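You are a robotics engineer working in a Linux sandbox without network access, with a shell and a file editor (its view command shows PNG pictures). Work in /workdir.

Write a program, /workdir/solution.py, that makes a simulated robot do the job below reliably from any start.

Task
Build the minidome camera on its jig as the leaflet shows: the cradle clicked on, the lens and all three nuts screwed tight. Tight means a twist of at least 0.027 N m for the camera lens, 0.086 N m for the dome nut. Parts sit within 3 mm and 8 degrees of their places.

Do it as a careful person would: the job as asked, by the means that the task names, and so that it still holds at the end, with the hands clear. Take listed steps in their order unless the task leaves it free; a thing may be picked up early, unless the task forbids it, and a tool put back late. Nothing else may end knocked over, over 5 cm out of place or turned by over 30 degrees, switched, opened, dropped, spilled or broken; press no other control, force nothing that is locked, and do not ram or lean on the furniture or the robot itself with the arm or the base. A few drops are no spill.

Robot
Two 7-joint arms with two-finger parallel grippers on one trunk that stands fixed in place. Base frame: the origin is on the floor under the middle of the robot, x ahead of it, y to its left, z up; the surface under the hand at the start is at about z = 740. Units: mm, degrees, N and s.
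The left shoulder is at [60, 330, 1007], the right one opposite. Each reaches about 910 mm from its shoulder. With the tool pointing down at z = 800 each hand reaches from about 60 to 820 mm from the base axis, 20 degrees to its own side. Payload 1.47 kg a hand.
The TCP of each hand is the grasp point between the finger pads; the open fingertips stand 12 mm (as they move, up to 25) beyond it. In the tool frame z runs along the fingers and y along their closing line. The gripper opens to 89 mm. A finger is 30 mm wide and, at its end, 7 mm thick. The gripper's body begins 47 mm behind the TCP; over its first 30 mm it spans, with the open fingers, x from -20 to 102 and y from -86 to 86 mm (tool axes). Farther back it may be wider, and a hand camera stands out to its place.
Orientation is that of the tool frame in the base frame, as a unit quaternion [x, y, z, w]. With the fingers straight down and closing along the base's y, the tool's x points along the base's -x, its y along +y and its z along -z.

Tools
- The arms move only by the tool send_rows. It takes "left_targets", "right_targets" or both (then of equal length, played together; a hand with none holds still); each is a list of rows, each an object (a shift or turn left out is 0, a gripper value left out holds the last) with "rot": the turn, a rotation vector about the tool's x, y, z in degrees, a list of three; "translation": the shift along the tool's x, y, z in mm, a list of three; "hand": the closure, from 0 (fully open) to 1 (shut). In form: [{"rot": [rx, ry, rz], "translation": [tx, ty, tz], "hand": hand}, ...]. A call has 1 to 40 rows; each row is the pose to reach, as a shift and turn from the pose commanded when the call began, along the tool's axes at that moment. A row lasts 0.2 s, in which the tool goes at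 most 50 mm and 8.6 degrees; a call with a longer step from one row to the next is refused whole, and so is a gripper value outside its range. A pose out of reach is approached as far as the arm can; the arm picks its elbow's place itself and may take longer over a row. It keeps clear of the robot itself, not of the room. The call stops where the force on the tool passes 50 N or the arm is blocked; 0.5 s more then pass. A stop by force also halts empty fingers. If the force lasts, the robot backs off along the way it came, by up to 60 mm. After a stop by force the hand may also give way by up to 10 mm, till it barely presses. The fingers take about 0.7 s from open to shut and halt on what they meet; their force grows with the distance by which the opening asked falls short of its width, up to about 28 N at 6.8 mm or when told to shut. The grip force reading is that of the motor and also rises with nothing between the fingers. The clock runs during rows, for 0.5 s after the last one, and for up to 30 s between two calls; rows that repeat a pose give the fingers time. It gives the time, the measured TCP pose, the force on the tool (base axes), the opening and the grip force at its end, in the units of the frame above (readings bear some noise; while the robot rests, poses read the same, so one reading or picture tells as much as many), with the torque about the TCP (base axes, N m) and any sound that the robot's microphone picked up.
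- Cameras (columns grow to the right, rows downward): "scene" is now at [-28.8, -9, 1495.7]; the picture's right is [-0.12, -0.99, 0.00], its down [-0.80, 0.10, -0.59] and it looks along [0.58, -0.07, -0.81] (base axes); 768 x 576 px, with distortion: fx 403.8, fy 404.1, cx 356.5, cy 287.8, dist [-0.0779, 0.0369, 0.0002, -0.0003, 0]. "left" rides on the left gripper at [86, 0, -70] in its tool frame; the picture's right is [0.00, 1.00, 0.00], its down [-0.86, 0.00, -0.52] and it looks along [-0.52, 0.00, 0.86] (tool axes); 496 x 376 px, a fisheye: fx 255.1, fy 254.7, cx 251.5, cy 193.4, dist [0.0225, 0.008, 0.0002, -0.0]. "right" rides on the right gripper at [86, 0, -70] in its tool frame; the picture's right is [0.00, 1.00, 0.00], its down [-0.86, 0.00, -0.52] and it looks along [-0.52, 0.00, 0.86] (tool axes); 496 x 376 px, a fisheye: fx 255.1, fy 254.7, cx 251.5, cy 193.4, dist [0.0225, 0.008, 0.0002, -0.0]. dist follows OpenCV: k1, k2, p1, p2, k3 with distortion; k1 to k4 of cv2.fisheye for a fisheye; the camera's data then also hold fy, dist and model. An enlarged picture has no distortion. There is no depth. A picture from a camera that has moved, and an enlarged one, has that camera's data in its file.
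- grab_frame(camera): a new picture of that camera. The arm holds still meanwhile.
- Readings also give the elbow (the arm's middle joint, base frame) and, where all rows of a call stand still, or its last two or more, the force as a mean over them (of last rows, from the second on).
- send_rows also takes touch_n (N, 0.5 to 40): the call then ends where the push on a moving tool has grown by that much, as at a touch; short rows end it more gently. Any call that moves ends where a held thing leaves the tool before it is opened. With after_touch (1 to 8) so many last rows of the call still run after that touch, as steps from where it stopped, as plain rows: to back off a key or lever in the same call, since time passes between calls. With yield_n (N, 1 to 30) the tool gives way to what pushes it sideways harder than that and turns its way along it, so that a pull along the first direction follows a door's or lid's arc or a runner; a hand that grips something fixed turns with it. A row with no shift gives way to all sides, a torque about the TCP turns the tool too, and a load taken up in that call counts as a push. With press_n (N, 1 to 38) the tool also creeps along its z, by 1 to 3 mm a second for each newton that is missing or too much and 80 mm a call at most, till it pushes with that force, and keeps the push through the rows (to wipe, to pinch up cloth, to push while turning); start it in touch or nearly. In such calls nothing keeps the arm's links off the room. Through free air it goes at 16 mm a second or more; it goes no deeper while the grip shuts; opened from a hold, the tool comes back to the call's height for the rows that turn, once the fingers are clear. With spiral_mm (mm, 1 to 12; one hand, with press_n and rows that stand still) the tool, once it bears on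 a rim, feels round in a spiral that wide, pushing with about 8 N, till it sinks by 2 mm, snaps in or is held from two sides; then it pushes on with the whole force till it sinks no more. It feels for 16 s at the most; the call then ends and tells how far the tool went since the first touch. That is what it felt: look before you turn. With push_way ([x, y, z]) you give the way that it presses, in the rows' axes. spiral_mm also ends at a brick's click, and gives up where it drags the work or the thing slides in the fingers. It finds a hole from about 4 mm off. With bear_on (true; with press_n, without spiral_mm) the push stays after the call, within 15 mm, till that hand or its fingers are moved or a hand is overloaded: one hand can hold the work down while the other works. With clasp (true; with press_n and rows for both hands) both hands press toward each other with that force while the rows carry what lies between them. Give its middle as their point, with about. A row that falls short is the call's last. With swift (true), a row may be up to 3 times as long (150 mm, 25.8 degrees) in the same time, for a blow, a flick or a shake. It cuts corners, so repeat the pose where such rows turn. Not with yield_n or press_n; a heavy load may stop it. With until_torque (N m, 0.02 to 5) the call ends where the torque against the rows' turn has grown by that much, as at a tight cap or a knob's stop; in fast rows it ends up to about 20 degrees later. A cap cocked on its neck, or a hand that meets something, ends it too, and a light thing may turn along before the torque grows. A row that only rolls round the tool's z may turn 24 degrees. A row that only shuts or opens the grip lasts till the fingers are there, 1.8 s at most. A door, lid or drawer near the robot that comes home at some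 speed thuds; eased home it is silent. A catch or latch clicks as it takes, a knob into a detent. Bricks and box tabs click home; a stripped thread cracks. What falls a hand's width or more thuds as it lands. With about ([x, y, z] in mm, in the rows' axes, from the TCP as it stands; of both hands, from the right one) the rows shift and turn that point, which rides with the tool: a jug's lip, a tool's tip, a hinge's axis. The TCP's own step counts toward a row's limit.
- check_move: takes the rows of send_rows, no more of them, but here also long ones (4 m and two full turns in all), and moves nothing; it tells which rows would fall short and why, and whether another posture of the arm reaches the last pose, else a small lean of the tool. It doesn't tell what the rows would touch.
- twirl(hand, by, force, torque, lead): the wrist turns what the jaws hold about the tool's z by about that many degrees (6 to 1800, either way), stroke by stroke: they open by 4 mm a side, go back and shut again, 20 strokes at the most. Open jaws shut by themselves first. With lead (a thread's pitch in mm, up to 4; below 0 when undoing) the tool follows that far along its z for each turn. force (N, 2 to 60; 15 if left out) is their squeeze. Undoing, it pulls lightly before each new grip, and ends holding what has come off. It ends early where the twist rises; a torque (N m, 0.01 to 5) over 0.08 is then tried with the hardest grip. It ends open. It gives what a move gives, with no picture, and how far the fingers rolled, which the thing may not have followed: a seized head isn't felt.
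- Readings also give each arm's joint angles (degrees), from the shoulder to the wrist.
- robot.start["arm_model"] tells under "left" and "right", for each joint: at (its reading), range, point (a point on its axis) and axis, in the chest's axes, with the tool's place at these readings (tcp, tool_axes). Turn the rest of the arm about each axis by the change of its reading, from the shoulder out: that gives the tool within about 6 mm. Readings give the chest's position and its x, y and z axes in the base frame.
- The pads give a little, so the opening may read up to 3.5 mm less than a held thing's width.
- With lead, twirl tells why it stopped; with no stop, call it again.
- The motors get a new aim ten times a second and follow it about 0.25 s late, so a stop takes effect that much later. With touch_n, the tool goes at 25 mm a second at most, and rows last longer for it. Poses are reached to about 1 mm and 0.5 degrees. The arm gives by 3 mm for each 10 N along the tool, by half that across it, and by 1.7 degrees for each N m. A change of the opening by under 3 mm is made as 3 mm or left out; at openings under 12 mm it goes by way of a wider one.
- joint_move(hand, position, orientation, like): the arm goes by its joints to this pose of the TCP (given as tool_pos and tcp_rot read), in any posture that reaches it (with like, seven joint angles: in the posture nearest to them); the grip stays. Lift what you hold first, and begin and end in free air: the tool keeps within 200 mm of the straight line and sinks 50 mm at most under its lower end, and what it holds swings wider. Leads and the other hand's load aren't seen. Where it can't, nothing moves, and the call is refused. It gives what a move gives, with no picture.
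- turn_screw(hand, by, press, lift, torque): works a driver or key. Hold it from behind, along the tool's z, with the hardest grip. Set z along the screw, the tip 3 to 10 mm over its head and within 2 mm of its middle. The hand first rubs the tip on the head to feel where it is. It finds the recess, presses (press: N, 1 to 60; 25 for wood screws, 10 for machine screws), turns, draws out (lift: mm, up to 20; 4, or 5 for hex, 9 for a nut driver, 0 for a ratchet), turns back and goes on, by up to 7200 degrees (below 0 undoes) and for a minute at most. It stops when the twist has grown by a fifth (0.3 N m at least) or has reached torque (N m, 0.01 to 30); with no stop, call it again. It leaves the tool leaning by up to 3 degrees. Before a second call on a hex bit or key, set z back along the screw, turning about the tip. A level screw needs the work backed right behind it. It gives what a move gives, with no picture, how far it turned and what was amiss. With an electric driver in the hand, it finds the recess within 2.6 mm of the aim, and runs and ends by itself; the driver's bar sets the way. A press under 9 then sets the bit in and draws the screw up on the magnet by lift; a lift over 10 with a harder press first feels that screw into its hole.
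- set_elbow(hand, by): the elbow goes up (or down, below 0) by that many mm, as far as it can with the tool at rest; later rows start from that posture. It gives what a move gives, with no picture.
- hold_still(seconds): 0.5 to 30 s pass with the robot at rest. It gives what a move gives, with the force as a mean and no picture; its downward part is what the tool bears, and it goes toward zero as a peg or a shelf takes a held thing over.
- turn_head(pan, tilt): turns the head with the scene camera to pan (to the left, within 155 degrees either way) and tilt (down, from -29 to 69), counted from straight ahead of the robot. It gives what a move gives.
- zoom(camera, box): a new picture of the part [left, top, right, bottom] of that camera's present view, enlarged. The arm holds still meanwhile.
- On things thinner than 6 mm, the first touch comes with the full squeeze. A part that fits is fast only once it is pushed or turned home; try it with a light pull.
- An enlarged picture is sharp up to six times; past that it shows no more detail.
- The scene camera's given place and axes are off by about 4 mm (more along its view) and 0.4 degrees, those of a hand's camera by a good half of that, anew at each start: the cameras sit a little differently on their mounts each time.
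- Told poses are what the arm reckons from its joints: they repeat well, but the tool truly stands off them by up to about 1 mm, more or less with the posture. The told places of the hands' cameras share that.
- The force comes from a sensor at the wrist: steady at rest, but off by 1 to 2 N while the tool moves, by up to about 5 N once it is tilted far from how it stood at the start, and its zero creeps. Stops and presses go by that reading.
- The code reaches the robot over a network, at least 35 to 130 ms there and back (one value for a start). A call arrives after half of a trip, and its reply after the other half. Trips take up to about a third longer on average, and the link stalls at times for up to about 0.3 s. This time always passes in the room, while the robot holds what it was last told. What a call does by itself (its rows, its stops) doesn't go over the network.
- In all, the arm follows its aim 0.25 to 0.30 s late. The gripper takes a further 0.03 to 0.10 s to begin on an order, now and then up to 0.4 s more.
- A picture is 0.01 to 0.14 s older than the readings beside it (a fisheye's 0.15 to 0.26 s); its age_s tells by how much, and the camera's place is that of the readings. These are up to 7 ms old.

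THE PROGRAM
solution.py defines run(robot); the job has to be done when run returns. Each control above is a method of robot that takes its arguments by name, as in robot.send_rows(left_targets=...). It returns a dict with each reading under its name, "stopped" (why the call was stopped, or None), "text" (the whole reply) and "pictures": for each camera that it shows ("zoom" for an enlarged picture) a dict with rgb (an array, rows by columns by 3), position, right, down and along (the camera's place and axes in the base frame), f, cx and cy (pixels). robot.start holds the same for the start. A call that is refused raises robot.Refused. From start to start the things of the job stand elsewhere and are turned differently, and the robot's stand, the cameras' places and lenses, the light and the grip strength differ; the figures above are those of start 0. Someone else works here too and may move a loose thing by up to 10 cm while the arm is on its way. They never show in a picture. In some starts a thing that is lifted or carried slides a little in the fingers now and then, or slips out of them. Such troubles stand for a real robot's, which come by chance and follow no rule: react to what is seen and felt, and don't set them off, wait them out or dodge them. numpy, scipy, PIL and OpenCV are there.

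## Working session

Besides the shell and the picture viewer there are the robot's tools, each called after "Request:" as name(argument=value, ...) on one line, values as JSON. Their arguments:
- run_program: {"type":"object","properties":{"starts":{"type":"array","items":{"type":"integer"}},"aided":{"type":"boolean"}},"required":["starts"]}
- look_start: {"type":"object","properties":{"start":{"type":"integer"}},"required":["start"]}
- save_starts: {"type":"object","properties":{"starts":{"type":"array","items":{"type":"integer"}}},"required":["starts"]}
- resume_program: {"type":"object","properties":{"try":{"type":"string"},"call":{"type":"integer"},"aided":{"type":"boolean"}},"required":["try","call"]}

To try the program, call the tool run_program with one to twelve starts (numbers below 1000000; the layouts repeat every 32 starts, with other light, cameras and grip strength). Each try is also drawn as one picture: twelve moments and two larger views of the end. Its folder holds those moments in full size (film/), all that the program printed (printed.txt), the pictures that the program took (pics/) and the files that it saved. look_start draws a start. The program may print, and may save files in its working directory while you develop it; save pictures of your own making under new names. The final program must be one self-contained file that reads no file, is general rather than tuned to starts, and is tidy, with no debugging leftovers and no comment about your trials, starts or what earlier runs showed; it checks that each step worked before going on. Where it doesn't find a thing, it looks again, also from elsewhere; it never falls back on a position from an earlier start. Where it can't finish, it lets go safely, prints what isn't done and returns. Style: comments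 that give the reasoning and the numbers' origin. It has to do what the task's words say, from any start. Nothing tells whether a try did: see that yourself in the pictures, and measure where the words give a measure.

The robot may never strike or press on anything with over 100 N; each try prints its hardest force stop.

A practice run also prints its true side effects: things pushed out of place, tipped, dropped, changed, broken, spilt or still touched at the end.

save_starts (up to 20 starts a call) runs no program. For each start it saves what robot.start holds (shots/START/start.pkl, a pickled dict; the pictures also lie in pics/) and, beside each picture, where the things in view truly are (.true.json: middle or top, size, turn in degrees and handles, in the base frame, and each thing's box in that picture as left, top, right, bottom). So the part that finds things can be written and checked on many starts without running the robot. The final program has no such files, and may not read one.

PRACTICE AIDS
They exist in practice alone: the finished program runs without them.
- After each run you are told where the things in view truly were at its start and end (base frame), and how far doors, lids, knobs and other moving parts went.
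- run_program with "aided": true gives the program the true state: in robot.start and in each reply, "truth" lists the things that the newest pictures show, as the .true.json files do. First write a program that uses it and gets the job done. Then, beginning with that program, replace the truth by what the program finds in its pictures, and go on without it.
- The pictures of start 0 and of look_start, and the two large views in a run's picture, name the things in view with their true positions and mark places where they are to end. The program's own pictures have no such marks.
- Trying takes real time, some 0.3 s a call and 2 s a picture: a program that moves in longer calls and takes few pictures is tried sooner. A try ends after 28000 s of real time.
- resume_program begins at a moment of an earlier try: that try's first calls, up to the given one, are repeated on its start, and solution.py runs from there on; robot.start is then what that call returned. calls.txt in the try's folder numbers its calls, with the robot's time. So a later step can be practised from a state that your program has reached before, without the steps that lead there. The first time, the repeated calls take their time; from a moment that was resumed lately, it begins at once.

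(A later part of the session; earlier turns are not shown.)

```bash
cd /workdir && cat src/50_arm.py src/60_drive.py src/70_plan.py
```

```text
# ---------------------------------------------------------------- the arm as a model

# Balls that cover the links: (joint that carries it, x, y, z, radius), from the shoulder with all joints at zero.
# The forearm's housing stands out 120 mm to the right of the elbow; that is what would meet the side wall.
LINK_BALLS = np.array([(3, 20, 0, 250, 58), (3, 52, 5, 293, 58), (4, 52, -65, 293, 58), (4, 20, -72, 345, 52),
                       (4, -15, -68, 390, 50), (4, -25, -20, 420, 50), (5, -25, 0, 480, 48), (5, -25, -25, 540, 44),
                       (5, -25, -45, 590, 42), (5, -25, -40, 635, 44), (6, -25, 10, 635, 50), (6, -95, 0, 630, 50),
                       (6, -101, 0, 680, 48)], float)
# The same for the gripper, in the tool frame: body, hand camera and its stalk, and the box on the far side.
HAND_BALLS = np.array([(0, 0, -150, 48), (0, 15, -110, 38), (0, -15, -110, 38), (0, 26, -72, 28), (0, 0, -72, 28),
                       (0, -26, -72, 28), (88, 0, -76, 22), (58, 0, -98, 14), (-40, 0, -84, 22), (-40, 0, -104, 22)])
JOINT_MARGIN = 6.0      # degrees kept from a joint's end; beyond it the robot would swing the elbow on its own
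TURN_WEIGHT = 200.0     # mm that one radian of the tool counts for when a pose is solved


def tip_depth(opening):
    """How far the fingertips stand beyond the TCP: they ride on 52 mm links, farthest out at 20 mm opening."""
    return 25.3 - 52.0 + np.sqrt(52.0 ** 2 - (opening / 2 - 10.0) ** 2)


def finger_balls(opening):
    """Balls over the pads, their carriers and the knuckles, in the tool frame."""
    half, tip = opening / 2, tip_depth(opening)
    one = [(x, half + 3.5, tip - 4.5, 4.5) for x in (-11, -4, 4, 11)]
    one += [(x, half + 4.5, tip - back, 7.5) for x in (-8, 8) for back in (15, 29)]
    one += [(0, half + 14, tip - 46, 15), (0, half + 28, tip - 68, 15)]
    return np.vstack([one, np.array(one) * [1, -1, 1, 1]])


class Chain:
    """Forward and inverse kinematics from the robot's own arm model."""

    def __init__(self, model, chest):
        self.at = np.array(model['at'], float)
        self.low, self.high = np.array(model['range'], float).T
        self.points = carry(chest, model['point'])
        axes = np.array(model['axis']) @ chest[:3, :3].T
        self.axes = axes / np.linalg.norm(axes, axis=1, keepdims=True)
        self.cross = np.cross(np.eye(3)[None], self.axes[:, None])
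        self.cross_twice = self.cross @ self.cross
        self.tool = np.eye(4)
        self.tool[:3, :3] = Rotation.from_matrix(np.array(model['tool_axes']).T).as_matrix()
        self.tool[:3, 3] = model['tcp']
        self.tool = chest @ self.tool
        self.shoulder = self.points[0]
        self.carrier = LINK_BALLS[:, 0].astype(int) - 1
        stretched = self.frames(np.zeros(7))
        self.balls = np.array([np.r_[carry(inverse(stretched[k]), self.shoulder + ball[1:4]), 1]
                               for k, ball in zip(self.carrier, LINK_BALLS)])
        # The two arms count their rolls in opposite senses.
        self.senses = np.sign(np.einsum('kij,kj->ki', stretched[:, :3, :3], self.axes).sum(axis=1))

    def frames(self, joints):
        angle = np.radians(joints - self.at)[:, None, None]
        frames = np.tile(np.eye(4), (7, 1, 1))
        frames[:, :3, :3] += np.sin(angle) * self.cross + (1 - np.cos(angle)) * self.cross_twice
        frames[:, :3, 3] = self.points - np.einsum('kij,kj->ki', frames[:, :3, :3], self.points)
        for k in range(1, 7):
            frames[k] = frames[k - 1] @ frames[k]
        return frames

    def pose(self, joints):
        return self.frames(joints)[-1] @ self.tool

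    def _linearise(self, joints, target):
        frames = self.frames(joints)
        tool = frames[-1] @ self.tool
        axes = np.einsum('kij,kj->ki', frames[:, :3, :3], self.axes)
        arms = tool[:3, 3] - np.einsum('kij,kj->ki', frames[:, :3, :3], self.points) - frames[:, :3, 3]
        swept = axes[:, [1, 2, 0]] * arms[:, [2, 0, 1]] - axes[:, [2, 0, 1]] * arms[:, [1, 2, 0]]
        twist = cv2.Rodrigues(target[:3, :3] @ tool[:3, :3].T)[0][:, 0]
        return np.vstack([swept.T, TURN_WEIGHT * axes.T]), np.r_[target[:3, 3] - tool[:3, 3], TURN_WEIGHT * twist]

    def solve(self, joints, target, rounds=12):
        """The nearest posture at the target, by the least joint motion as the robot does it; None if out of reach."""
        joints = np.array(joints, float)
        for _ in range(rounds):
            slopes, miss = self._linearise(joints, target)
            if norm(miss) < 0.5:
                return joints
            step = np.degrees(slopes.T @ np.linalg.solve(slopes @ slopes.T + 25 * np.eye(6), miss))
            joints += step * min(1.0, 25 / np.abs(step).max())
        return None

    def sound(self, joints):
        """Off the joints' ends, and with the elbow bent enough to move every way (it is straight at 24 degrees)."""
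        return (joints is not None and joints[3] > 38
                and np.all((joints > self.low + JOINT_MARGIN) & (joints < self.high - JOINT_MARGIN)))

    def may_reach(self, target):
        """A quick test: the wrist lies 247 mm behind the TCP and 76 mm aside, 644 mm from the shoulder at most."""
        out = carry(target, [0, 0, -247]) - self.shoulder
        along = out @ target[:3, 2]
        return np.hypot(np.sqrt(max(out @ out - along ** 2, 0)) - 76, along) < 644

    def roll(self, target):
        """About where the last joint stands at the target, with the elbow up."""
        out = target[:2, 3] - self.shoulder[:2]
        return wrapped(np.degrees(np.arctan2(out[1], out[0])) - yaw_of(target @ turn(y=180)) - 180)

    def postures(self, target):
        """Elbow-up postures at the target, with the elbow swung in steps to both sides."""
        out = target[:3, 3] - self.shoulder
        bearing = np.degrees(np.arctan2(out[1], out[0]))
        seed = self.senses * [bearing, 15, 0, 110, 0, 55, 0]
        plain = self.pose(seed)
        seed[6] = self.senses[6] * rotvec(inverse(plain) @ target)[2]
        middle = self.solve(seed, target, 40)
        if middle is None:
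            return []
        found = [middle]
        for side in (1, -1):
            joints, way = middle, side * self.senses * [1, 0, -1, 0, 0, 0, 0]
            for _ in range(8):
                free = np.linalg.svd(self._linearise(joints, target)[0])[2][-1]
                way = free * np.sign(free @ way)
                joints = self.solve(joints + 20 * way, target)
                if joints is None:
                    break
                found.append(joints)
        found = [np.r_[joints[:6], wrapped(joints[6])] for joints in found]
        return [joints for joints in found if self.sound(joints) and abs(joints[2]) < 100]

    def link_balls(self, joints):
        return np.c_[np.einsum('kij,kj->ki', self.frames(joints)[self.carrier], self.balls)[:, :3], LINK_BALLS[:, 4]]


# ---------------------------------------------------------------- driving an arm

FULLY_OPEN = 88.8
# The hand camera as it is meant to sit: at (86, 0, -70), pitched by 31.2 degrees toward the fingers.
CAMERA_MOUNT = shift(86, 0, -70) @ turn(y=-31.17) @ turn(z=90)
DOWN = turn(y=180)
DROPPED = 'left the tool'      # words of the stop that tells of a lost part


class Trouble(Exception):
    """Something went wrong that a new look and a new try may mend."""


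def closure(opening):
    return {'hand': float(np.clip(1 - opening / FULLY_OPEN, 0, 1))}


def between(start, end, mm=45.0, degrees=8.0):
    """Poses along the straight way; by default a little under the 50 mm and 8.6 degrees that a row may take."""
    step = gap(start, end)
    count = int(max(norm(step[:3]) / mm, norm(step[3:]) / degrees)) + 1
    return [nudged(start, step * k / count) for k in range(1, count + 1)]


class Arm:
    """One arm with its gripper and camera, and its latest readings."""

    def __init__(self, robot, side):
        self.robot, self.side = robot, side
        chest = shift(*robot.start['chest position'])
        chest[:3, :3] = np.array(robot.start['chest axes']).T
        self.chain = Chain(robot.start['arm_model'][side], chest)
        self.lens = View(robot.start['pictures'][side])
        self.mount = CAMERA_MOUNT
        self.level = 0.0       # how much higher the tool truly is than the arm reckons
        self.note(robot.start)
        self.aim = self.tool.copy()

    def note(self, reply):
        self.tool = raised(shift(*reply[self.side + '_tool_pos']), self.level)
        self.tool[:3, :3] = Rotation.from_quat(reply[self.side + '_tcp_rot']).as_matrix()
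        self.joints = np.array(reply[self.side + '_joint angles'])
        self.force = np.array(reply[self.side + '_force'])
        self.torque = np.array(reply[self.side + '_ft_torque'])
        self.opening = reply[self.side + '_width']
        self.heard = reply.get('heard') or ''
        return reply['stopped']

    def follow(self, poses, opening=None, rest=0, **options):
        """Plays poses as rows, then rests for some rows more. Returns why it was stopped, if it was."""
        return self.play([(pose, opening) for pose in [*poses, *[poses[-1]] * rest]], **options)

    def play(self, steps, **options):
        """Plays pairs of pose and opening (None: as it is) as rows.

        Rows count from the pose last commanded, which is kept as aim. The arm lands within some tenths of a
        millimetre of it, differently each time, so correcting by the readings would only add to the scatter.
        The robot takes rows to a tenth of a millimetre and degree; unrounded, aim would drift away from it.
        """
        while steps:
            rows = []
            for pose, opening in steps[:40]:
                step = inverse(self.aim) @ pose
                if norm(rotvec(step)) > 170:      # near a half turn a rotation vector flips over
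                    break
                rows.append({'translation': step[:3, 3].round(1).tolist(), 'rot': rotvec(step).round(1).tolist(),
                             **({} if opening is None else closure(opening))})
            stopped = self.note(self.robot.send_rows(**{self.side + '_targets': rows}, **options))
            last, steps = self.aim @ shift(*rows[-1]['translation']) @ turn(*rows[-1]['rot']), steps[len(rows):]
            if stopped and 'line' in stopped:     # at a touch the aim stays on its line, as far along as the tool got
                last = min(between(self.aim, last, mm=0.2), key=lambda pose: norm(gap(pose, self.tool)[:3]))
            elif stopped or 'press_n' in options:
                last = self.tool
            self.settle(last)
            if stopped:
                return stopped
        return None

    def settle(self, aim):
        """Takes note of the new aim, unless the arm has plainly stayed short of it."""
        self.aim = aim if norm(gap(aim, self.tool)) < 4 else self.tool.copy()

    def go(self, pose, opening=None, rest=1, mm=45.0, **options):
        return self.follow(between(self.aim, pose, mm), opening, rest, **options)

    def grip(self, *openings):
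        self.note(self.robot.send_rows(**{self.side + '_targets': [closure(opening) for opening in openings]}))

    def feel(self, pose, force=4.0):
        """Goes on slowly to the pose or until the way is barred; a mere graze or a quirk of the sensor isn't that."""
        for _ in range(5):
            before = self.tool
            stopped = self.go(pose, mm=1.5, touch_n=force)
            if not stopped or DROPPED in stopped or norm(gap(before, self.tool)[:3]) < 0.7:
                break
        return stopped

    def jump(self, joints):
        pose = self.chain.pose(joints)
        stopped = self.note(self.robot.joint_move(
            hand=self.side, position=pose[:3, 3].tolist(), like=joints.tolist(),
            orientation=Rotation.from_matrix(pose[:3, :3]).as_quat().tolist()))
        self.settle(raised(pose, self.level))
        return stopped

    def look(self, point, radius):
        """An enlarged picture of a ball. The camera's told place is rounded, so it is reckoned from the tool."""
        window = self.lens.window(point, radius, self.tool @ self.mount)
        view = View(self.robot.zoom(camera=self.side, box=window)['pictures']['zoom'])
        self.tool[:3, :3] = view.pose[:3, :3] @ self.mount[:3, :3].T
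        view.pose = self.tool @ self.mount
        return view

    def calibrate(self):
        """Finds where the camera truly sits (some mm off its place) from how it sees the open fingers."""
        view = self.look(carry(self.tool, [0, 0, -3]), 62)
        view.pose, view.silhouettes, view.grain = np.eye(4), True, 3 * view.grain
        tool = inverse(CAMERA_MOUNT)
        tool, support = locate(view, fingers(FULLY_OPEN), [shift(z=z) @ tool for z in np.arange(-12, 13, 1.5)], 11,
                               [2, 2, 2, 0, 0, 1], moved(knuckles(FULLY_OPEN), tool), keep=6)
        if support > 0.6:
            self.mount = inverse(tool)
        return support > 0.6

    def hand_solids(self):
        return moved(fingers(self.opening) + knuckles(self.opening), self.tool)


# ---------------------------------------------------------------- keeping clear

LINK_MARGIN, HAND_MARGIN, FINGER_MARGIN = 15.0, 8.0, 2.0       # mm; the link balls are true to about 5 mm


class Space:
    """What a moving arm has to keep clear of: the side wall, the bench top, fixtures and shapes.

    Fixtures come as (height, map of the distance to their footprint).
    """

    def __init__(self, wall, solids, fixtures=()):
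        self.wall, self.fixtures = wall, fixtures
        self.back = np.array([solid.back for solid in solids])
        self.rounding = np.array([0.0 if solid.square else solid.profile[:, 0].max() for solid in solids])
        self.low, self.high = np.array([solid.low for solid in solids]), np.array([solid.high for solid in solids])

    def room(self, balls, table=True):
        """The free distance round each ball."""
        local = np.einsum('nij,mj->mni', self.back[:, :3, :3], balls[:, :3]) + self.back[:, :3, 3]
        beside = np.maximum(np.abs(local[..., :2]) - self.high[:, :2] + self.rounding[:, None], 0)
        beside = np.maximum(np.hypot(beside[..., 0], beside[..., 1]) - self.rounding, 0)
        beyond = np.maximum(np.maximum(self.low[:, 2] - local[..., 2], local[..., 2] - self.high[:, 2]), 0)
        free = [np.hypot(beside, beyond).min(axis=1), balls[:, 1] - self.wall]
        if table:
            free.append(balls[:, 2] - TABLE)
        cells = balls[:, :2] - MAP_CORNER
        mapped = np.clip(cells, 0, np.array(MAP_SIZE) - 1).astype(int)
        for height, distance in self.fixtures:
            beside = distance[mapped[:, 0], mapped[:, 1]] + np.maximum(-cells[:, 0], 0)
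            free.append(np.hypot(beside, np.maximum(balls[:, 2] - TABLE - height, 0)))
        return np.min(free, axis=0) - balls[:, 3]

    def body_slack(self, chain, joints):
        """How much nearer the links and the gripper's body could come to anything."""
        links, hand = chain.link_balls(joints), placed(HAND_BALLS, chain.pose(joints))
        room = self.room(np.vstack([links, hand]))
        return min(room[:len(links)].min() - LINK_MARGIN, room[len(links):].min() - HAND_MARGIN)

    def finger_slack(self, tool, opening):
        return self.room(placed(finger_balls(opening), tool), table=False).min() - FINGER_MARGIN

    def slack(self, chain, joints, opening):
        """The same for the whole arm in free travel, where the fingers too keep well away."""
        fingertips = self.room(placed(finger_balls(opening), chain.pose(joints))).min() - LINK_MARGIN
        return min(self.body_slack(chain, joints), fingertips)

    def rehearse(self, chain, joints, poses):
        """Follows tool poses as rows would. Returns the last joints and the least slack, or None if it can't be."""
        least = np.inf
        for pose in poses:
            joints = chain.solve(joints, pose)
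            if not chain.sound(joints):
                return None
            least = min(least, self.body_slack(chain, joints))
            if least < 0:
                return None
        return joints, least

    def route(self, chain, start, end, opening):
        """Postures to pass on a joint move from start to end: none if the straight way is free, else one.

        An arm that is already too near something may stay that near, but not come nearer.
        """
        floor = min(0.0, self.slack(chain, start, opening), self.slack(chain, end, opening)) - 0.3

        def free(first, second):
            count = int(np.abs((second - first) / [3, 3, 3, 3, 6, 6, 10]).max()) + 3
            return all(self.slack(chain, first + (second - first) * share, opening) > floor
                       for share in np.r_[0.02, np.arange(1, count) / count])

        if free(start, end):
            return [end]
        chance = np.random.default_rng(0)
        for scatter in np.linspace(8, 35, 300):
            via = start + (end - start) * chance.uniform(0.1, 0.9) + scatter * chance.normal(size=7) * VIA_SCATTER
            if chain.sound(via) and self.slack(chain, via, opening) > 8 and free(start, via) and free(via, end):
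                return [via, end]
        return None


VIA_SCATTER = np.array([1, 1, 1, 0.7, 0.2, 0.5, 0])      # it is the shoulder and the elbow that dodge


def placed(balls, pose):
    return np.c_[carry(pose, balls[:, :3]), balls[:, 3]]


# ---------------------------------------------------------------- ways to take and carry a part

SPARE = 7.0          # mm that each open finger stands off the part
BACK_OFF = 100.0     # from this far back along the fingers the camera has its first look


def gape(kind):
    return min(kind.width + 2 * SPARE, FULLY_OPEN)


def grasp(kind, way, across=0.0, tilt=0.0):
    """The tool's pose in the part's frame. A tilt is about the closing line, so the pads stay flat on the part.

    The pad's lower corner has a radius of 4.3 mm and lies 11.7 mm off the middle; the more the hand tilts,
    the more that corner does the holding.
    """
    corner = 11.7 * np.clip(tilt / 25, -1, 1)
    height = kind.tip + 4.3 + (11.7 - abs(corner)) * abs(np.sin(np.radians(tilt)))
    return (shift(kind.aside, 0, height) @ turn(z=way) @ DOWN @ turn(y=tilt)
            @ shift(corner, across, 4.3 - tip_depth(kind.width)))


def carrying(space, kind, start, end):
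    """Poses of a part from start to end: straight up, across as low as is safe, and straight down."""
    ring = [(*polar(kind.radius - 6, angle), 6, 6) for angle in range(0, 360, 30)]
    balls = np.array([(0, 0, 6, 6), *ring])
    for height in TABLE + np.array([35, 55, 75, 95, 115]):
        height = max(height, start[2, 3] + 20, end[2, 3])
        up, over = raised(start, height - start[2, 3]), raised(end, height - end[2, 3])
        across = between(up, over, mm=40)
        if all(space.room(placed(balls, pose)).min() > 10 for pose in between(up, over, mm=10)):
            break
    return [*between(start, up, mm=25), *across, *between(over, end, mm=25)]


class Plan:
    """One arm takes a part with a grasp and brings it to a goal, starting in a posture at the first look.

    At the goal it has room to turn the part by swing, either way.
    """

    def __init__(self, arm, hold, goal, hover, swing, joints):
        self.arm, self.hold, self.goal, self.hover, self.swing, self.joints = arm, hold, goal, hover, swing, joints

    def slack(self, space, thing, joints):
        """The least slack of the arm from this posture on, or None if the plan can't be carried out."""
        at_part = thing.pose @ self.hold
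        if space.finger_slack(at_part, gape(thing.kind)) < 0:
            return None
        way = [*carrying(space, thing.kind, thing.pose, raised(self.goal, self.hover)), self.goal]
        if self.swing:
            way += [self.goal @ turn(z=self.swing * share) for share in (0.33, 0.67, 1, 0.5, 0, -0.33, -0.67, -1)]
        outcome = space.rehearse(self.arm.chain, joints, [*between(self.arm.chain.pose(joints), at_part),
                                                          *[pose @ self.hold for pose in way]])
        return outcome and outcome[1]


def best_plan(arm, space, thing, goals, hover, tilt, swing=0.0, suits=lambda tool: True):
    """Tries grasps, the roomiest first, with the goals that need the least turning. Returns a Plan or None."""
    kind, chain = thing.kind, arm.chain
    holds = []
    for way, across in itertools.product(kind.ways or range(0, 360, 15), kind.across):
        hold = grasp(kind, way, across, tilt)
        tool = thing.pose @ hold
        slack = space.finger_slack(tool, gape(kind))
        if slack >= 0 and chain.may_reach(tool):
            holds.append((abs(chain.roll(tool)) / 60 - min(slack, 8), len(holds), hold))
    for _, _, hold in sorted(holds):
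        near = [goal for goal in goals if suits(goal @ hold) and chain.may_reach(goal @ hold)]
        near.sort(key=lambda goal: abs(chain.roll(goal @ hold) - chain.roll(thing.pose @ hold))
                  + abs(chain.roll(goal @ hold)) + norm(goal[:3, 3] - thing.pose[:3, 3]))
        look = thing.pose @ hold @ shift(z=-BACK_OFF)
        postures = [joints for joints in (chain.postures(look) if near else [])
                    if space.slack(chain, joints, FULLY_OPEN) >= 0]
        postures.sort(key=lambda joints: abs(joints[2]) / 3 - min(space.body_slack(chain, joints), 25))
        for goal in near[:3]:
            for joints in postures[:4]:
                plan = Plan(arm, hold, goal, hover, swing, joints)
                if plan.slack(space, thing, joints) is not None:
                    return plan
    return None
```

```bash
cd /workdir && cat src/80_job.py
```

```text
# ---------------------------------------------------------------- the job

ORDER = (BASE, SEAL, BOARD, CRADLE, BLOCK, LENS, INFRARED, HOOD, COVER, NUT, NUT, NUT)
SITS_ON = {SEAL: BASE, BOARD: BASE, CRADLE: BOARD, BLOCK: CRADLE, LENS: BLOCK, INFRARED: LENS, HOOD: LENS,
           COVER: BASE, NUT: BASE}
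PARKED = {'right': shift(350, -305, 1180), 'left': shift(350, 330, 1180)}      # high, out of the head's view
FREE = [3, 3, 3, 5, 5, 5]       # spread for fitting a thing that may lie askew
HOVER = 14.0                    # mm between a held part and what takes it, for the camera to see both


class Thing:
    def __init__(self, kind, pose):
        self.kind, self.pose = kind, pose
        self.rise = 0.0
        self.held = None        # its pose in the tool frame, while it is in a hand

    def solids(self):
        return moved(self.kind.solids, self.pose)

    def middle(self):
        return carry(self.pose, [0, 0, self.kind.height / 2])


class Job:
    def __init__(self, robot):
        self.robot = robot
        self.right, self.left = self.arms = Arm(robot, 'right'), Arm(robot, 'left')
        self.jig, self.wall, self.fixtures = None, None, []
        self.loose, self.built = [], []
        self.scene_correction = np.eye(4)
        self.parked = set()

    # ------------------------------------------------------------ getting about

    def space(self, without=None):
        if not self.fixtures:
            # Until the bench has been looked over, keep 14 cm above it and short of whatever stands at its back.
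            return Space(self.wall, [box(2000, 3000, 0, TABLE + 140), box(400, 3000, 0, 1100, shift(1020))])
        things = [thing for thing in self.loose + self.built if thing is not without]
        solids = [solid for thing in things for solid in moved(thing.kind.bulk, thing.pose)]
        return Space(self.wall, solids + moved(JIG, self.jig), self.fixtures)

    def travel(self, arm, joints):
        self.parked.discard(arm)
        route = self.space().route(arm.chain, arm.joints, joints, arm.opening)
        if route is None:
            raise Trouble(f'no free way for the {arm.side} arm')
        for posture in route:
            stopped = arm.jump(posture)
            if stopped:
                raise Trouble(stopped)

    def park(self, *arms):
        for arm in arms:
            if arm not in self.parked:
                self.travel(arm, arm.chain.postures(PARKED[arm.side] @ turn(z=-90) @ DOWN)[0])
                self.parked.add(arm)

    def visit(self, arm, joints):
        self.park(*[other for other in self.arms if other is not arm])
        self.travel(arm, joints)

    def free_spots(self, arm, radius, without=None):
        """Places on the bare bench that the arm reaches with ease and that have room all round."""
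        spots = np.array([(x, y, TABLE + 6, 0) for x in range(380, 680, 20) for y in range(-300, 320, 20)], float)
        spots = spots[np.linalg.norm(spots[:, :2] - arm.chain.shoulder[:2], axis=1) < 640]
        spots = spots[spots[:, 1] > self.wall + 200]
        room = self.space(without).room(spots, table=False) - radius
        return spots[room > min(45, room.max() - 5), :2]

    # ------------------------------------------------------------ finding things

    def overview(self):
        """Enlarged pictures of the whole bench from the head."""
        self.park(self.left, self.right)
        self.robot.turn_head(pan=-8, tilt=50)
        whole = View(self.robot.grab_frame(camera='scene')['pictures']['scene'])
        windows = [whole.window(np.array([x, y, TABLE]), radius)
                   for x, radius in ((430, 185), (760, 200)) for y in (-480, -170, 140, 400)]
        views = [View(self.robot.zoom(camera='scene', box=window)['pictures']['zoom']) for window in windows]
        for view in views:
            view.pose = self.scene_correction @ view.pose
        return views

    def prepare(self):
        # The wall is not seen yet. It can be no nearer than the right arm reaches now, or when it hangs plain.
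        links = self.right.chain.link_balls(self.right.joints)
        self.wall = min((links[:, 1] - links[:, 3]).min() - 1, self.right.chain.shoulder[1] - 150)
        views = self.overview()
        survey = Survey(views)
        seen, support = survey.jig()
        self.wall = survey.wall(seen)
        # The head's camera is off by up to 2 cm on the bench; the hand's camera tells by how much.
        arm = self.right
        over = shift(seen[0, 3] - 110, seen[1, 3] + 30, TABLE + 200) @ turn(z=-30) @ DOWN
        self.visit(arm, arm.chain.postures(over)[0])
        arm.go(arm.aim)
        arm.calibrate()
        self.jig, _, support = sight(arm.look(seen[:3, 3], 125), JIG, seen, 30, arm.hand_solids(), turns=(0,))
        self.scene_correction = self.jig @ inverse(seen)
        for view in views:
            view.pose = self.scene_correction @ view.pose
        self.take_stock(views)
        for arm in self.arms:
            self.feel_bench(arm)

    def take_stock(self, views):
        survey = Survey(views)
        self.wall = survey.wall(self.jig)
        known = survey.cover(JIG, self.jig)
        tall = wider_than(survey.clutter(known), 120, 8)
        taken = tall.copy()
        for thing in self.built:
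            taken |= survey.cover(thing.kind.bulk, thing.pose)
        self.loose = [Thing(kind, pose) for kind, pose in survey.parts(ORDER[len(self.built):], taken)]
        for thing in self.loose + self.built:
            known |= survey.cover(thing.kind.bulk, thing.pose)
        # One picture gives no heights. Cables and stands are low, cartons and devices are a hand high,
        # and anything as wide as the leaflet rises to its height a little behind its foot.
        low = survey.clutter(known)
        bulky = wider_than(low, 50, 14) & ~known
        behind = ndimage.distance_transform_edt(tall) > 45
        self.fixtures = [(height, ndimage.distance_transform_edt(~mask))
                         for height, mask in ((13, low), (90, bulky), (270, behind)) if mask.any()]

    def feel_bench(self, arm):
        """Touches the bench near the jig: the heights that an arm reckons are off by up to a millimetre."""
        spot = min(self.free_spots(arm, 20), key=lambda spot: norm(spot - self.jig[:2, 3]))
        opening = 20.0
        on_bench = upright([*spot, TABLE + tip_depth(opening)], 180) @ DOWN
        self.visit(arm, arm.chain.postures(raised(on_bench, BACK_OFF))[0])
        arm.go(arm.aim)
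        arm.calibrate()
        arm.go(raised(on_bench, 6), opening, rest=2)
        arm.feel(raised(on_bench, -4), 3)
        error = on_bench[2, 3] - arm.tool[2, 3]
        arm.level, arm.aim = arm.level + error, raised(arm.aim, error)
        arm.go(raised(on_bench, BACK_OFF), rest=0)

    def blockers(self, arm, place, without=None):
        near = [thing for thing in self.loose + self.built
                if thing is not without and norm(thing.pose[:2, 3] - place[:2]) < 120]
        return arm.hand_solids() + [solid for thing in near for solid in thing.solids()]

    def spot(self, arm, view, thing, distance, turns=(0,)):
        """Sights a thing near where it is believed to be."""
        return sight(view, thing.kind.solids, thing.pose, distance, self.blockers(arm, thing.middle(), thing),
                     turns if thing.kind.period else None)

    def examine(self, arm, thing, distance):
        """Puts a loose thing's pose right from the hand's camera, if it lies within distance of where it was."""
        kind = thing.kind
        view = arm.look(thing.middle(), kind.radius + distance + 8)
        pose, rise, support = self.spot(arm, view, thing, distance, (-6, -3, 0, 3, 6))
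        if support < 0.65 or abs(rise) > 3.5:
            # It may rest on the jig, or lean on its edge.
            leans = [(0, 0), *[polar(lean, angle) for lean in (8, 17) for angle in range(0, 360, 45)]]
            poses = [nudged(upright([*thing.pose[:2, 3], TABLE + rest], yaw_of(thing.pose)), [0, 0, 0, *lean, 0])
                     for rest in (0, 7, 14) for lean in leans]
            askew, share = locate(view, kind.solids, poses, distance + 8, FREE,
                                  self.blockers(arm, thing.middle(), thing), keep=8)
            if share > support - 0.03 and (lean_of(askew) > 3 or askew[2, 3] > pose[2, 3] + 3.5):
                pose, support = askew, share
        if support < 0.45:
            raise Trouble(f'the {kind.name} is not where it was')
        thing.pose, thing.rise = pose, rise

    # ------------------------------------------------------------ taking and carrying

    def under(self, kind):
        return next(thing for thing in self.built if thing.kind is SITS_ON[kind])

    def seat_of(self, kind):
        """The pose that a part of this kind has when it is home."""
        if kind is BASE:
            return self.jig @ NEST
        under = self.under(kind)
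        yaw = yaw_of((under if under.kind.period else self.built[0]).pose)
        seat = upright([*under.pose[:2, 3], self.jig[2, 3] + kind.seat], yaw)
        if kind is NUT:
            return seat @ radial(STUD_CIRCLE, THIRDS[sum(thing.kind is NUT for thing in self.built)])
        return seat

    def plan_to_seat(self, thing):
        kind = thing.kind
        seat = self.seat_of(kind)
        goals = [seat @ turn(z=yaw) for yaw in range(0, 360, kind.period or 15)]
        # The fingers pass between the studs with the sealing ring, and stay beside the dome with a nut.
        every = {SEAL: 60, NUT: 180}.get(kind)

        def suits(tool):
            return every is None or abs(wrapped(yaw_of(inverse(seat) @ tool @ DOWN), every)) < 8

        if not kind.period:
            thing.pose = thing.pose @ turn(z=yaw_of(seat) - yaw_of(thing.pose))
        space = self.space(thing)
        swing = kind.thread.swing if kind.thread else 0.0
        for tilt in (0, 8, -8, 16, -16, 24, -24, 32, -32)[:{SEAL: 9, NUT: 7}.get(kind, 3)]:
            for arm in self.arms:
                plan = best_plan(arm, space, thing, goals, kind.guide + HOVER, tilt, swing, suits)
                if plan:
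                    return plan
        return None

    def plan_to_bench(self, thing):
        """A plan that puts the part on a free spot from where the right hand can take it straight down."""
        space, kind = self.space(thing), thing.kind
        goals = [upright([*spot, TABLE], yaw_of(thing.pose) + yaw)
                 for spot in self.free_spots(self.right, kind.radius, thing) for yaw in (0, 60, -60)]
        arms = sorted(self.arms, key=lambda arm: norm(arm.chain.shoulder - thing.pose[:3, 3]))
        for tilt in (0, 10, -10, 20, -20, 30, 40, 50):
            for arm in arms:
                plan = best_plan(arm, space, thing, goals, 10.0, tilt)
                if plan:
                    return plan
        raise Trouble(f'no way to take the {kind.name}')

    def take(self, thing, plan):
        """Looks twice on the way down, and grips."""
        arm, kind = plan.arm, thing.kind
        self.visit(arm, plan.joints)
        arm.grip(gape(kind))
        self.examine(arm, thing, 16)
        if plan.slack(self.space(thing), thing, arm.joints) is None:
            raise Trouble(f'the {kind.name} needs another grasp')
        arm.go(thing.pose @ plan.hold @ shift(z=-(kind.height - kind.tip + 8)), rest=2)
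        self.examine(arm, thing, 5)
        at_part = thing.pose @ plan.hold
        arm.go(at_part @ shift(z=-(kind.height - kind.tip + 3)), rest=0)
        arm.go(at_part, mm=4, touch_n=6)
        if norm(gap(arm.tool, at_part)[:3]) > 1.5:
            raise Trouble(f'the fingers met something at the {kind.name}')
        arm.grip(*kind.grips)
        if not -3.5 < arm.opening - kind.width < 1.5:
            raise Trouble(f'the fingers closed to {arm.opening:.1f} mm on the {kind.name}')
        # The fingers have drawn it to their middle.
        thing.held = inverse(arm.tool) @ thing.pose
        thing.held[1, 3] = inverse(plan.hold)[1, 3]

    def move(self, arm, thing, poses, **options):
        """Leads a held part through poses."""
        stopped = arm.follow([pose @ inverse(thing.held) for pose in poses], **options)
        thing.pose = arm.tool @ thing.held
        if stopped:
            raise Trouble(stopped)

    def lower(self, arm, thing, goal, height):
        """Feels a held part down to a height above its goal. Returns the height that it got to."""
        stopped = arm.feel(raised(goal, height) @ inverse(thing.held))
        thing.pose = arm.tool @ thing.held
        if stopped and DROPPED in stopped:
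            raise Trouble(stopped)
        return thing.pose[2, 3] - goal[2, 3]

    def bring(self, thing, plan):
        way = carrying(self.space(thing), thing.kind, thing.pose, raised(plan.goal, plan.hover))
        self.move(plan.arm, thing, way, rest=2)

    def let_go(self, arm, thing):
        arm.grip(gape(thing.kind))
        thing.held = None
        arm.go(arm.aim @ shift(z=-(thing.kind.height - thing.kind.tip + 15)), mm=15, rest=2)

    def ferry(self, thing):
        plan = self.plan_to_bench(thing)
        arm = plan.arm
        self.take(thing, plan)
        self.bring(thing, plan)
        self.lower(arm, thing, plan.goal, -3)
        thing.pose = upright([*thing.pose[:2, 3], TABLE], yaw_of(thing.pose))
        self.let_go(arm, thing)
        arm.go(raised(arm.aim, 60), rest=0)

    # ------------------------------------------------------------ putting parts together

    def align(self, arm, thing, goal):
        """Sees the held part and what takes it in one picture. Returns the goal anew."""
        kind = thing.kind
        view = arm.look(goal[:3, 3] + [0, 0, kind.guide + HOVER / 2 + kind.height / 3], kind.radius + 24)
        turns = (0,) if kind.period else None
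        thing.pose, rise, support = sight(view, kind.solids, arm.tool @ thing.held, 4, arm.hand_solids(), turns)
        if abs(rise - thing.rise) > (0.7 if kind.radius > 30 else 1.8):
            thing.pose, _, support = sight(view, kind.solids, raised(thing.pose, rise - thing.rise), 3, arm.hand_solids(), turns)
        thing.held = inverse(arm.tool) @ thing.pose
        before = self.seat_of(kind)
        if kind is BASE:
            self.jig, _, _ = sight(view, JIG, self.jig, 4, self.blockers(arm, goal[:3, 3]))
        else:
            under = self.under(kind)
            under.pose, _, _ = self.spot(arm, view, under, 5)
        return self.seat_of(kind) @ inverse(before) @ goal

    def insert(self, arm, thing, goal):
        kind = thing.kind
        goal = self.align(arm, thing, goal)
        self.move(arm, thing, between(arm.aim @ thing.held, raised(goal, kind.guide + 3), mm=4))
        height = self.lower(arm, thing, goal, kind.drop or -2)
        print('   inserted to', round(height, 2), 'off', gap(goal, thing.pose)[[0, 1, 5]])
        return goal

    def click(self, arm, cradle):
        """Presses the cradle's rim with the fingertips; in the grip it would slide before it snaps, at about 22 N."""
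        opening = 21.3      # puts the middle of each fingertip on the rim
        on_rim = arm.aim.copy()
        on_rim[:3, 3] = cradle.pose[:3, 3] + [0, 0, CRADLE.height + tip_depth(opening)]
        arm.go(raised(on_rim, 6), opening, rest=3)
        arm.go(raised(on_rim, -2), mm=2, touch_n=3)
        for force in (26, 35):
            arm.follow([arm.aim], rest=9, press_n=force, yield_n=2)
            snapped = 'snap' in arm.heard
            if snapped:
                break
        for force in (14, 2):
            arm.follow([arm.aim], rest=6, press_n=force, yield_n=1)
        arm.go(raised(arm.aim, 12), FULLY_OPEN / 2, rest=2)
        return snapped

    def screw(self, arm, thing):
        """Turns the held part about its own upright axis, stroke by stroke, so the hand may as well be tilted."""
        thread, middle, grip = thing.kind.thread, arm.aim @ thing.held, inverse(thing.held)
        loose = thing.kind.width + 7
        angle, turned = 0.0, 0.0

        def tool(at, sunk):
            return raised(middle, -sunk) @ turn(z=-at) @ grip

        def arc(start, end):
            return np.linspace(start, end, int(abs(end - start) / 8.2) + 2)[1:]

        def sunk(by):
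            return min(thread.pitch * by / 360, thread.length)

        while turned < 360 * (thread.length / thread.pitch + 2):
            stopped = arm.follow([tool(at, sunk(turned + at - angle) + 0.5) for at in arc(angle, thread.swing)],
                                 until_torque=thread.torque)
            now = -wrapped(yaw_of(arm.tool @ thing.held) - yaw_of(middle))
            turned += now - angle
            print('   turned', round(turned), 'z', round((arm.tool @ thing.held)[2, 3] - self.jig[2, 3] - thing.kind.seat, 2), 'tq', arm.torque)
            if stopped:
                for more in (2, 4, 6):
                    arm.follow([tool(now + more, sunk(turned) + 0.5)], rest=3)
                    print('   tq', arm.torque, arm.force)
                break
            angle = -thread.swing
            arm.follow([arm.aim, *[tool(at, sunk(turned)) for at in arc(now, angle)]], opening=loose)
            arm.grip(0)
        return turned

    def mount(self, kind):
        thing = next(thing for thing in self.loose if thing.kind is kind)
        plan = self.plan_to_seat(thing)
        if plan is None:
            self.ferry(thing)
            plan = self.plan_to_seat(thing)
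        arm = plan.arm
        self.take(thing, plan)
        self.bring(thing, plan)
        goal = self.insert(arm, thing, plan.goal)
        if kind.thread:
            self.screw(arm, thing)
        self.let_go(arm, thing)
        self.loose.remove(thing)
        self.built.append(thing)
        thing.pose = goal
        thing.pose, rise, support = self.spot(arm, arm.look(thing.middle(), kind.radius + 15), thing, 4)
        if kind is CRADLE:
            self.click(arm, thing)
        arm.go(raised(arm.aim, max(TABLE + 135 - arm.tool[2, 3], 0)), rest=0)


def run(robot):
    job = Job(robot)
    job.prepare()
    for kind in ORDER:
        job.mount(kind)
    job.park(*job.arms)
```

```bash
cd /workdir && cat /tmp/tail.py; echo ------; cat dev/tap.py; echo ------; cat dev/offline.py; echo -----; cat dev/build.py; echo -----; cat dev/ov.py; echo ----; cat dev/lib.py; echo ----; cat dev/ed.py; ls dev runs; nproc; free -g
```

```text
KEEP = True
NAMES[id(CLOSED)] = 'closed'
def twist(arm, axis):
    return arm.torque[2] + np.cross(arm.tool[:3, 3] - axis, arm.force)[2] / 1000
def truth():
    try:
        th = TAP[0].truth; th = th.get('things') if isinstance(th, dict) else th
        print('   truth', [(t['centre'], t['yaw'], t['tilt']) for t in th if 'nut' in t['name'] or 'cover' in t['name']], 'real %.0f' % (time.time() - T0))
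    except Exception as e: print('   truth?', str(TAP[0].truth)[:200], 'real %.0f' % (time.time() - T0))
def arc(start, end, step=8.2): return np.linspace(start, end, int(abs(end - start) / step) + 2)[1:]
def spin(arm, thing, strokes):
    thread, middle, grip = thing.kind.thread, arm.aim @ thing.held, inverse(thing.held)
    ajar, swing = thing.kind.width + 6, thread.swing
    def tool(at, k): return raised(middle, -0.5 - k * thread.pitch * swing / 180) @ turn(z=-at) @ grip
    steps = []
    for k in range(strokes):
        steps += [(tool(at, k), 0) for at in [*arc(-swing if k else 0, swing, 22), swing]] + [(tool(swing, k), ajar)]
        steps += [(tool(at, k), ajar) for at in [*arc(swing, -swing, 22), -swing]] + [(tool(-swing, k), 0)]
    steps[-1:] = [(tool(at, strokes), ajar) for at in arc(-swing, 0, 22)]
    print(arm.play(steps, swift=True))
    thing.pose = tool(0, strokes) @ thing.held
def screw(self, arm, thing, most):
    thread, middle, grip = thing.kind.thread, arm.aim @ thing.held, inverse(thing.held)
    loose = thing.kind.width + 6
    now, turned = 0.0, 0.0
    def tool(at, sunk): return raised(middle, -sunk) @ turn(z=-at) @ grip
    def sunk(by): return thread.pitch * by / 360
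    tight = False
    QUIET[0] = True
    while not tight and turned < most - 5:
        angle = -thread.swing
        arm.follow([arm.aim, *[tool(at, sunk(turned)) for at in arc(now, angle, 22)]], opening=loose, rest=1, swift=True)
        zero = twist(arm, middle[:3, 3])
        arm.grip(0)
        z2 = twist(arm, middle[:3, 3])
        stopped = arm.follow([tool(at, sunk(turned)) for at in arc(angle, thread.swing)], until_torque=thread.torque)
        now = -wrapped(yaw_of(arm.tool @ thing.held) - yaw_of(middle))
        turned += now - angle
        print('   turned', round(turned), 'zero %.3f %.3f tq %.3f' % (zero, z2, twist(arm, middle[:3, 3]) - zero), arm.force, (stopped or '')[:60], arm.heard)
        if stopped:
            at = now
            for more in range(3, 31, 3):
                if at + more > thread.swing + 3: break
                now = at + more
                arm.follow([tool(now, sunk(turned))], rest=1)
                print('     +', more, 'tq %.3f' % (twist(arm, middle[:3, 3]) - zero), arm.force, arm.heard)
                if twist(arm, middle[:3, 3]) - zero > 0.14: tight = True; break
    arm.grip(loose)
    print('   open tq %.3f' % (twist(arm, middle[:3, 3]) - zero))
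    arm.follow([tool(at, sunk(turned)) for at in arc(now, 0)])
    QUIET[0] = False
    thing.pose = raised(middle, -sunk(turned))
    return turned, tight
def _run(robot):
    global T0
    T0 = time.time()
    job = load_state(robot.real, '018_start9+021_start9', '9_nut'); robot = TAP[0]
    base = job.built[0]
    for k in range(3):
        thing = next(t for t in job.loose if t.kind is NUT)
        plan = job.plan_to_seat(thing); arm = plan.arm
        QUIET[0] = True
        job.take(thing, plan); job.bring(thing, plan); goal = plan.goal
        view = arm.look(goal[:3, 3] + [0, 0, 20], 32); truth()
        thing.pose, rise, support = sight(view, NUT.solids, arm.tool @ thing.held, 4, arm.hand_solids(), None)
        thing.held = inverse(arm.tool) @ thing.pose
        seen, rise, support = sight(view, CLOSED, base.pose, 3, arm.hand_solids() + thing.solids(), (0,))
        goal = seen @ inverse(base.pose) @ goal
        job.move(arm, thing, between(arm.aim @ thing.held, raised(goal, NUT.guide + 3), mm=4))
        print('height', job.lower(arm, thing, goal, -2))
        QUIET[0] = False
        spin(arm, thing, 28)
        QUIET[0] = True
        thing.hold = inverse(thing.held)
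        job.let_go(arm, thing); job.loose.remove(thing); job.built.append(thing)
        job.spot(arm, arm.look(thing.middle(), 25), thing, 4); truth()
        arm.go(raised(arm.aim, max(TABLE + 135 - arm.tool[2, 3], 0)), rest=0)
        thing.exit = arm.joints
    save_state(job, '12_down')
    for rnd in range(4):
        done = 0
        for thing in job.built[-3:]:
            print('== round', rnd, thing.pose[:3, 3])
            QUIET[0] = True
            job.visit(arm, thing.exit)
            at = thing.pose @ thing.hold
            arm.go(at @ shift(z=-22), rest=0); arm.go(at, mm=6, touch_n=6)
            thing.held = inverse(thing.hold)
            turned, tight = screw(job, arm, thing, 256)
            QUIET[0] = True
            job.let_go(arm, thing)
            job.spot(arm, arm.look(thing.middle(), 25), thing, 4); truth()
            arm.go(raised(arm.aim, max(TABLE + 135 - arm.tool[2, 3], 0)), rest=0)
            done += tight and turned < 20
        if done == 3: break
    job.park(*job.arms)
------
# ---- development taps (not part of the final program)
import pickle, time, traceback, os
np.set_printoptions(precision=2, suppress=True, linewidth=200)
class Tap:
    def __init__(self, robot, first=0):
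        self.real, self.start, self.Refused, self.n, self.last = robot, robot.start, robot.Refused, first, None
    def __getattr__(self, name):
        def call(**k):
            o = getattr(self.real, name)(**k); self.n += 1
            if name in ('zoom', 'grab_frame'):
                self.truth = o.get('truth'); return o
            if QUIET[0]: return o
            h = k.get('hand') or ('left' if 'left_targets' in k else 'right')
            rows = k.get(h + '_targets'); extra = {a: b for a, b in k.items() if not a.endswith('targets') and a not in ('hand', 'position', 'orientation', 'like')}
            what = '%d rows%s' % (len(rows), ' hand %.2f' % rows[-1]['hand'] if 'hand' in rows[-1] else '') if rows else name
            dq = ' dq %.0f' % np.abs(np.array(o[h + '_joint angles']) - k['like']).max() if 'like' in k else ''
            print('  %3d %5.0fs %s %s %s%s -> %s F%s Tz%.3f w%.1f/%.0f %s' % (self.n, o['t'], h[0], what, extra or '', dq, o[h + '_tool_pos'], o[h + '_force'], o[h + '_ft_torque'][2], o[h + '_width'], o[h + '_finger_force'], (o['stopped'] or '').replace('the force on the tool changed by as much as was asked; the commanded pose now lies on the row\'s line, as far along as the tool got', 'TOUCH')[:150]), *['%s=%s' % (a, b) for a, b in o.items() if a.replace(h + '_', '') not in KNOWN and not a.startswith(('left_', 'right_', 'left j', 'right j', 'stopped'))])
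            if name == 'twirl' or 'spiral_mm' in k or VERBOSE: print('      ', ' | '.join(l for l in o['text'].split('\n') if l.split(':')[0].replace('left_', '').replace('right_', '') not in KNOWN and 'joints allow' not in l)[:500])
            self.last = o
            return o
        return call
VERBOSE, QUIET = False, [False]
KNOWN = 'stopped,text,t,tool_pos,tcp_rot,force,ft_torque,width,finger_force,joint angles,elbow,chest position,chest axes,head pan, tilt,pictures,truth'.split(',') + ['head pan, tilt']
NAMES = {id(k.solids): k.name.split()[-1] if k is not INFRARED else 'ir' for k in ORDER}; NAMES[id(JIG)] = 'jig'
SHOTS, TAP = {}, []
_locate, _fit, _depth = locate, fit, [0]
def _record(view, solids, before, pose, support, blockers):
    if view.size[0] != 496 or _depth[0]: return
    name = NAMES.get(id(solids), 'other'); n = TAP[0].n
    free = _fit(view, solids, pose, FREE, blockers, (3, 2, 1.5))
    print('      fit %d %s %s yaw %.1f lean %.1f sup %.2f | moved %s | free lean %.1f %.2f' % (n, name, pose[:3, 3], yaw_of(pose), lean_of(pose), support, gap(before, pose)[[0, 1, 2, 5]], lean_of(free[0]), free[1]))
    im = SHOTS.setdefault(n, np.ascontiguousarray((255 * (view.rgb[::-1, ::-1, ::-1] / 255.) ** .7).astype(np.uint8)))
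    t = Trace(view, solids, pose, blockers, 7); t.match(pose, 1.5)
    for p, w, o in zip(t.pixels, t.weight, t.offset):
        cv2.circle(im, tuple(np.round((495 - p) * 16).astype(int)), 16, (0, 255, 0) if w > 0 and abs(o) < 1.2 else (0, 0, 255), -1, cv2.LINE_AA, 4)
    cv2.putText(im, str(n), (4, 24), 0, .8, (255, 0, 255), 2); cv2.imwrite('o%03d.jpg' % n, im)
    if KEEP: pickle.dump(dict(rgb=view.rgb, pose=view.pose, focus=view.focus, centre=view.centre, name=name, at=pose, before=before, blockers=[(s.profile, s.at, s.core, s.square) for s in blockers]), open('v%03d_%s.pkl' % (n, name), 'wb'))
KEEP = False
def locate(view, solids, poses, distance, spread, blockers=(), keep=3):
    _depth[0] += 1; out = _locate(view, solids, poses, distance, spread, blockers, keep); _depth[0] -= 1
    _record(view, solids, poses[len(poses) // 2], *out, blockers); return out
def fit(view, solids, pose, spread, blockers=(), *a, **k):
    out = _fit(view, solids, pose, spread, blockers, *a, **k); _record(view, solids, pose, *out, blockers); return out
_sight = sight
def sight(view, solids, pose, *a, **k):
    out = _sight(view, solids, pose, *a, **k); print('        -> %s moved %s rise %.2f' % (out[0][:3, 3], gap(pose, out[0])[[0, 1, 5]], out[1])); return out
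KINDS = {k.name: k for k in ORDER}
def save_state(job, name):
    th = lambda l: [(t.kind.name, t.pose) for t in l]
    pickle.dump(dict(n=TAP[0].n, jig=job.jig, wall=job.wall, fixtures=[(h, m.astype(np.float16)) for h, m in job.fixtures], loose=th(job.loose), built=th(job.built), corr=job.scene_correction, parked=[a.side for a in job.parked], mounts=[(a.mount, a.level) for a in job.arms], start={k: v for k, v in TAP[0].start.items() if k != 'truth'}), open('state_%s.pkl' % name, 'wb')) if name.startswith('0') else pickle.dump(dict(n=TAP[0].n, jig=job.jig, loose=th(job.loose), built=th(job.built), parked=[a.side for a in job.parked]), open('state_%s.pkl' % name, 'wb'))
def load_state(robot, folder, name):
    import glob
    d = pickle.load(open(glob.glob('/workdir/runs/%s/state_0*.pkl' % folder.split('+')[0])[0], 'rb')); d.update(pickle.load(open('/workdir/runs/%s/state_%s.pkl' % (folder.split('+')[-1], name), 'rb')))
    tap = Tap(robot, d['n']); now = robot.start; tap.start = d['start']; TAP[:] = [tap]; job = Job(tap)
    job.jig, job.wall, job.fixtures, job.scene_correction = d['jig'], d['wall'], [(h, m.astype(float)) for h, m in d['fixtures']], d['corr']
    job.loose, job.built = [[Thing(KINDS[n], p) for n, p in d[k]] for k in ('loose', 'built')]
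    job.parked = {a for a in job.arms if a.side in d['parked']}
    o = now if 'right_tool_pos' in now else tap.hold_still(seconds=0.5)
    for a, m in zip(job.arms, d['mounts']): a.mount, a.level = m; a.note(o); a.aim = a.tool.copy()
    return job
_mount = Job.mount
def mount(self, kind):
    name = '%d_%s' % (len(self.built), NAMES[id(kind.solids)]); save_state(self, name); print('==', name, 'after call', TAP[0].n, 'levels', np.array([a.level for a in self.arms]), 'cpu %.0f' % time.process_time())
    return _mount(self, kind)
Job.mount = mount
_best_plan = best_plan
def best_plan(arm, space, thing, goals, hover, tilt, *a, **k):
    t0 = time.process_time(); p = _best_plan(arm, space, thing, goals, hover, tilt, *a, **k)
    if p or time.process_time() - t0 > .5: print('   plan', arm.side, 'tilt', tilt, '%.1fs' % (time.process_time() - t0), *(('yaw', round(yaw_of(thing.pose @ p.hold @ DOWN)), '->', round(yaw_of(p.goal @ p.hold @ DOWN)), 'goal', p.goal[:3, 3], p.joints.round()) if p else ()))
    return p
_run = run
def run(robot):
    TAP.append(Tap(robot))
    try: _run(TAP[0])
    except Exception: print(traceback.format_exc()[-900:])
------
"""offline Job from saved states: exec(open('dev/offline.py').read()); job = offline_job('018_start9+023_start9', '12_down')"""
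__file__ = '/workdir/dev/lib.py'
exec(open('/workdir/dev/lib.py').read())
def offline_job(folder, name):
    d = pickle.load(open(glob.glob('/workdir/runs/%s/state_0*.pkl' % folder.split('+')[0])[0], 'rb')); d.update(pickle.load(open('/workdir/runs/%s/state_%s.pkl' % (folder.split('+')[-1], name), 'rb')))
    class R: start = d['start']
    job = Job(R); KINDS = {k.name: k for k in ORDER}
    job.jig, job.wall, job.fixtures, job.scene_correction = d['jig'], d['wall'], [(h, m.astype(float)) for h, m in d['fixtures']], d['corr']
    job.loose, job.built = [[Thing(KINDS[n], p) for n, p in d[k]] for k in ('loose', 'built')]
    return job
-----
import sys, glob, os
os.chdir(os.path.dirname(os.path.abspath(__file__)) + '/..')
text = ''.join(open(f).read() for f in sorted(glob.glob('src/[0-9]*.py'))).rstrip('\n') + '\n'
for f in sys.argv[1:]: text += '\n\n' + open(f).read()
compile(text, 'solution.py', 'exec')
open('solution.py', 'w').write(text); print(text.count('\n'), 'lines')
-----
"""ov.py run cols n n n ... -> pics/a.png (overlays of those calls)"""
import sys, cv2, numpy as np, glob
run = glob.glob('/workdir/runs/%s*' % sys.argv[1])[0]; cols = int(sys.argv[2])
ims = [cv2.imread('%s/o%03d.jpg' % (run, int(n))) for n in sys.argv[3:]]
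ims = [i for i in ims if i is not None]
M = np.zeros((496 * ((len(ims) + cols - 1) // cols), 496 * cols, 3), np.uint8)
for k, im in enumerate(ims): M[k // cols * 496:k // cols * 496 + 496, k % cols * 496:k % cols * 496 + 496] = im
if cols > 3: M = cv2.resize(M, None, fx=3.1 / cols, fy=3.1 / cols, interpolation=cv2.INTER_AREA)
cv2.imwrite('/workdir/pics/a.png', M)
----
import glob, pickle, os, time, json
from scipy.optimize import least_squares
_here = os.path.dirname(os.path.abspath(__file__))
for _f in sorted(glob.glob(_here + '/../src/[0-9]*.py')): exec(compile(open(_f).read(), _f, 'exec'))
np.set_printoptions(precision=2, suppress=True, linewidth=170)
def draw(view, items, k=1):
    im = cv2.resize(view.rgb[:, :, ::-1], None, fx=k, fy=k, interpolation=cv2.INTER_CUBIC)
    for solids, pose, blockers in items:
        t = Trace(view, solids, pose, blockers)
        if not len(t.points): continue
        t.match(pose, 1.5)
        for p, w, o in zip(t.pixels, t.weight, t.offset):
            cv2.circle(im, tuple(np.round(((p + .5) * k - .5) * 16).astype(int)), 14, (0, 255, 0) if w > 0 and abs(o) < 1.2 else (0, 0, 255), -1, cv2.LINE_AA, 4)
    return im
def mosaic(ims, cols, out):
    H = max(i.shape[0] for i in ims); W = max(i.shape[1] for i in ims)
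    M = np.zeros((H * ((len(ims) + cols - 1) // cols), W * cols, 3), np.uint8)
    for k, im in enumerate(ims): M[k // cols * H:k // cols * H + im.shape[0], k % cols * W:k % cols * W + im.shape[1]] = im
    cv2.imwrite(out, M)
def load_view(path):
    d = pickle.load(open(path, 'rb'))
    v = View(dict(rgb=d['rgb'], right=d['pose'][:3, 0], down=d['pose'][:3, 1], along=d['pose'][:3, 2], position=d['pose'][:3, 3], f=d['focus'][0], fy=d['focus'][1], cx=d['centre'][0], cy=d['centre'][1]))
    return v, d, [Solid(*b) for b in d['blockers']]
SHAPES = {(k.name.split()[-1] if k is not INFRARED else 'ir'): k.solids for k in ORDER}; SHAPES['jig'] = JIG
----
def sub(path, a, b, n=1):
    path = '/workdir/' + path; s = open(path).read(); assert s.count(a) >= 1, (path, a); open(path, 'w').write(s.replace(a, b) if n == 0 else s.replace(a, b, n))
dev:
base.py
build.py
collect.py
collect2.py
dims.pkl
dims.py
ed.py
lib.py
mos.py
offline.py
ov.py
shapes0.py
src_v1
src_v2
t_survey.py
tap.py

runs:
002_start0
003_start0
004_start0
005_start0
005_start13
005_start2
005_start7
006_start0
006_start10
006_start12
006_start13
006_start14
006_start33
006_start35
006_start38
006_start4
006_start43
006_start5
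006_start8
007_start2
007_start9
008_start9
009_start2
009_start9
010_start9
011_start9
012_start14
012_start15
013_start14
013_start15
014_start14
015_start14
016_start14
016_start9
017_start9
018_start0
018_start9
019_start9
020_start9
021_start9
022_start9
023_start9
024_start9
2
               total        used        free      shared  buff/cache   available
Mem:               3           0           3           0           0           3
Swap:              0           0           0
```

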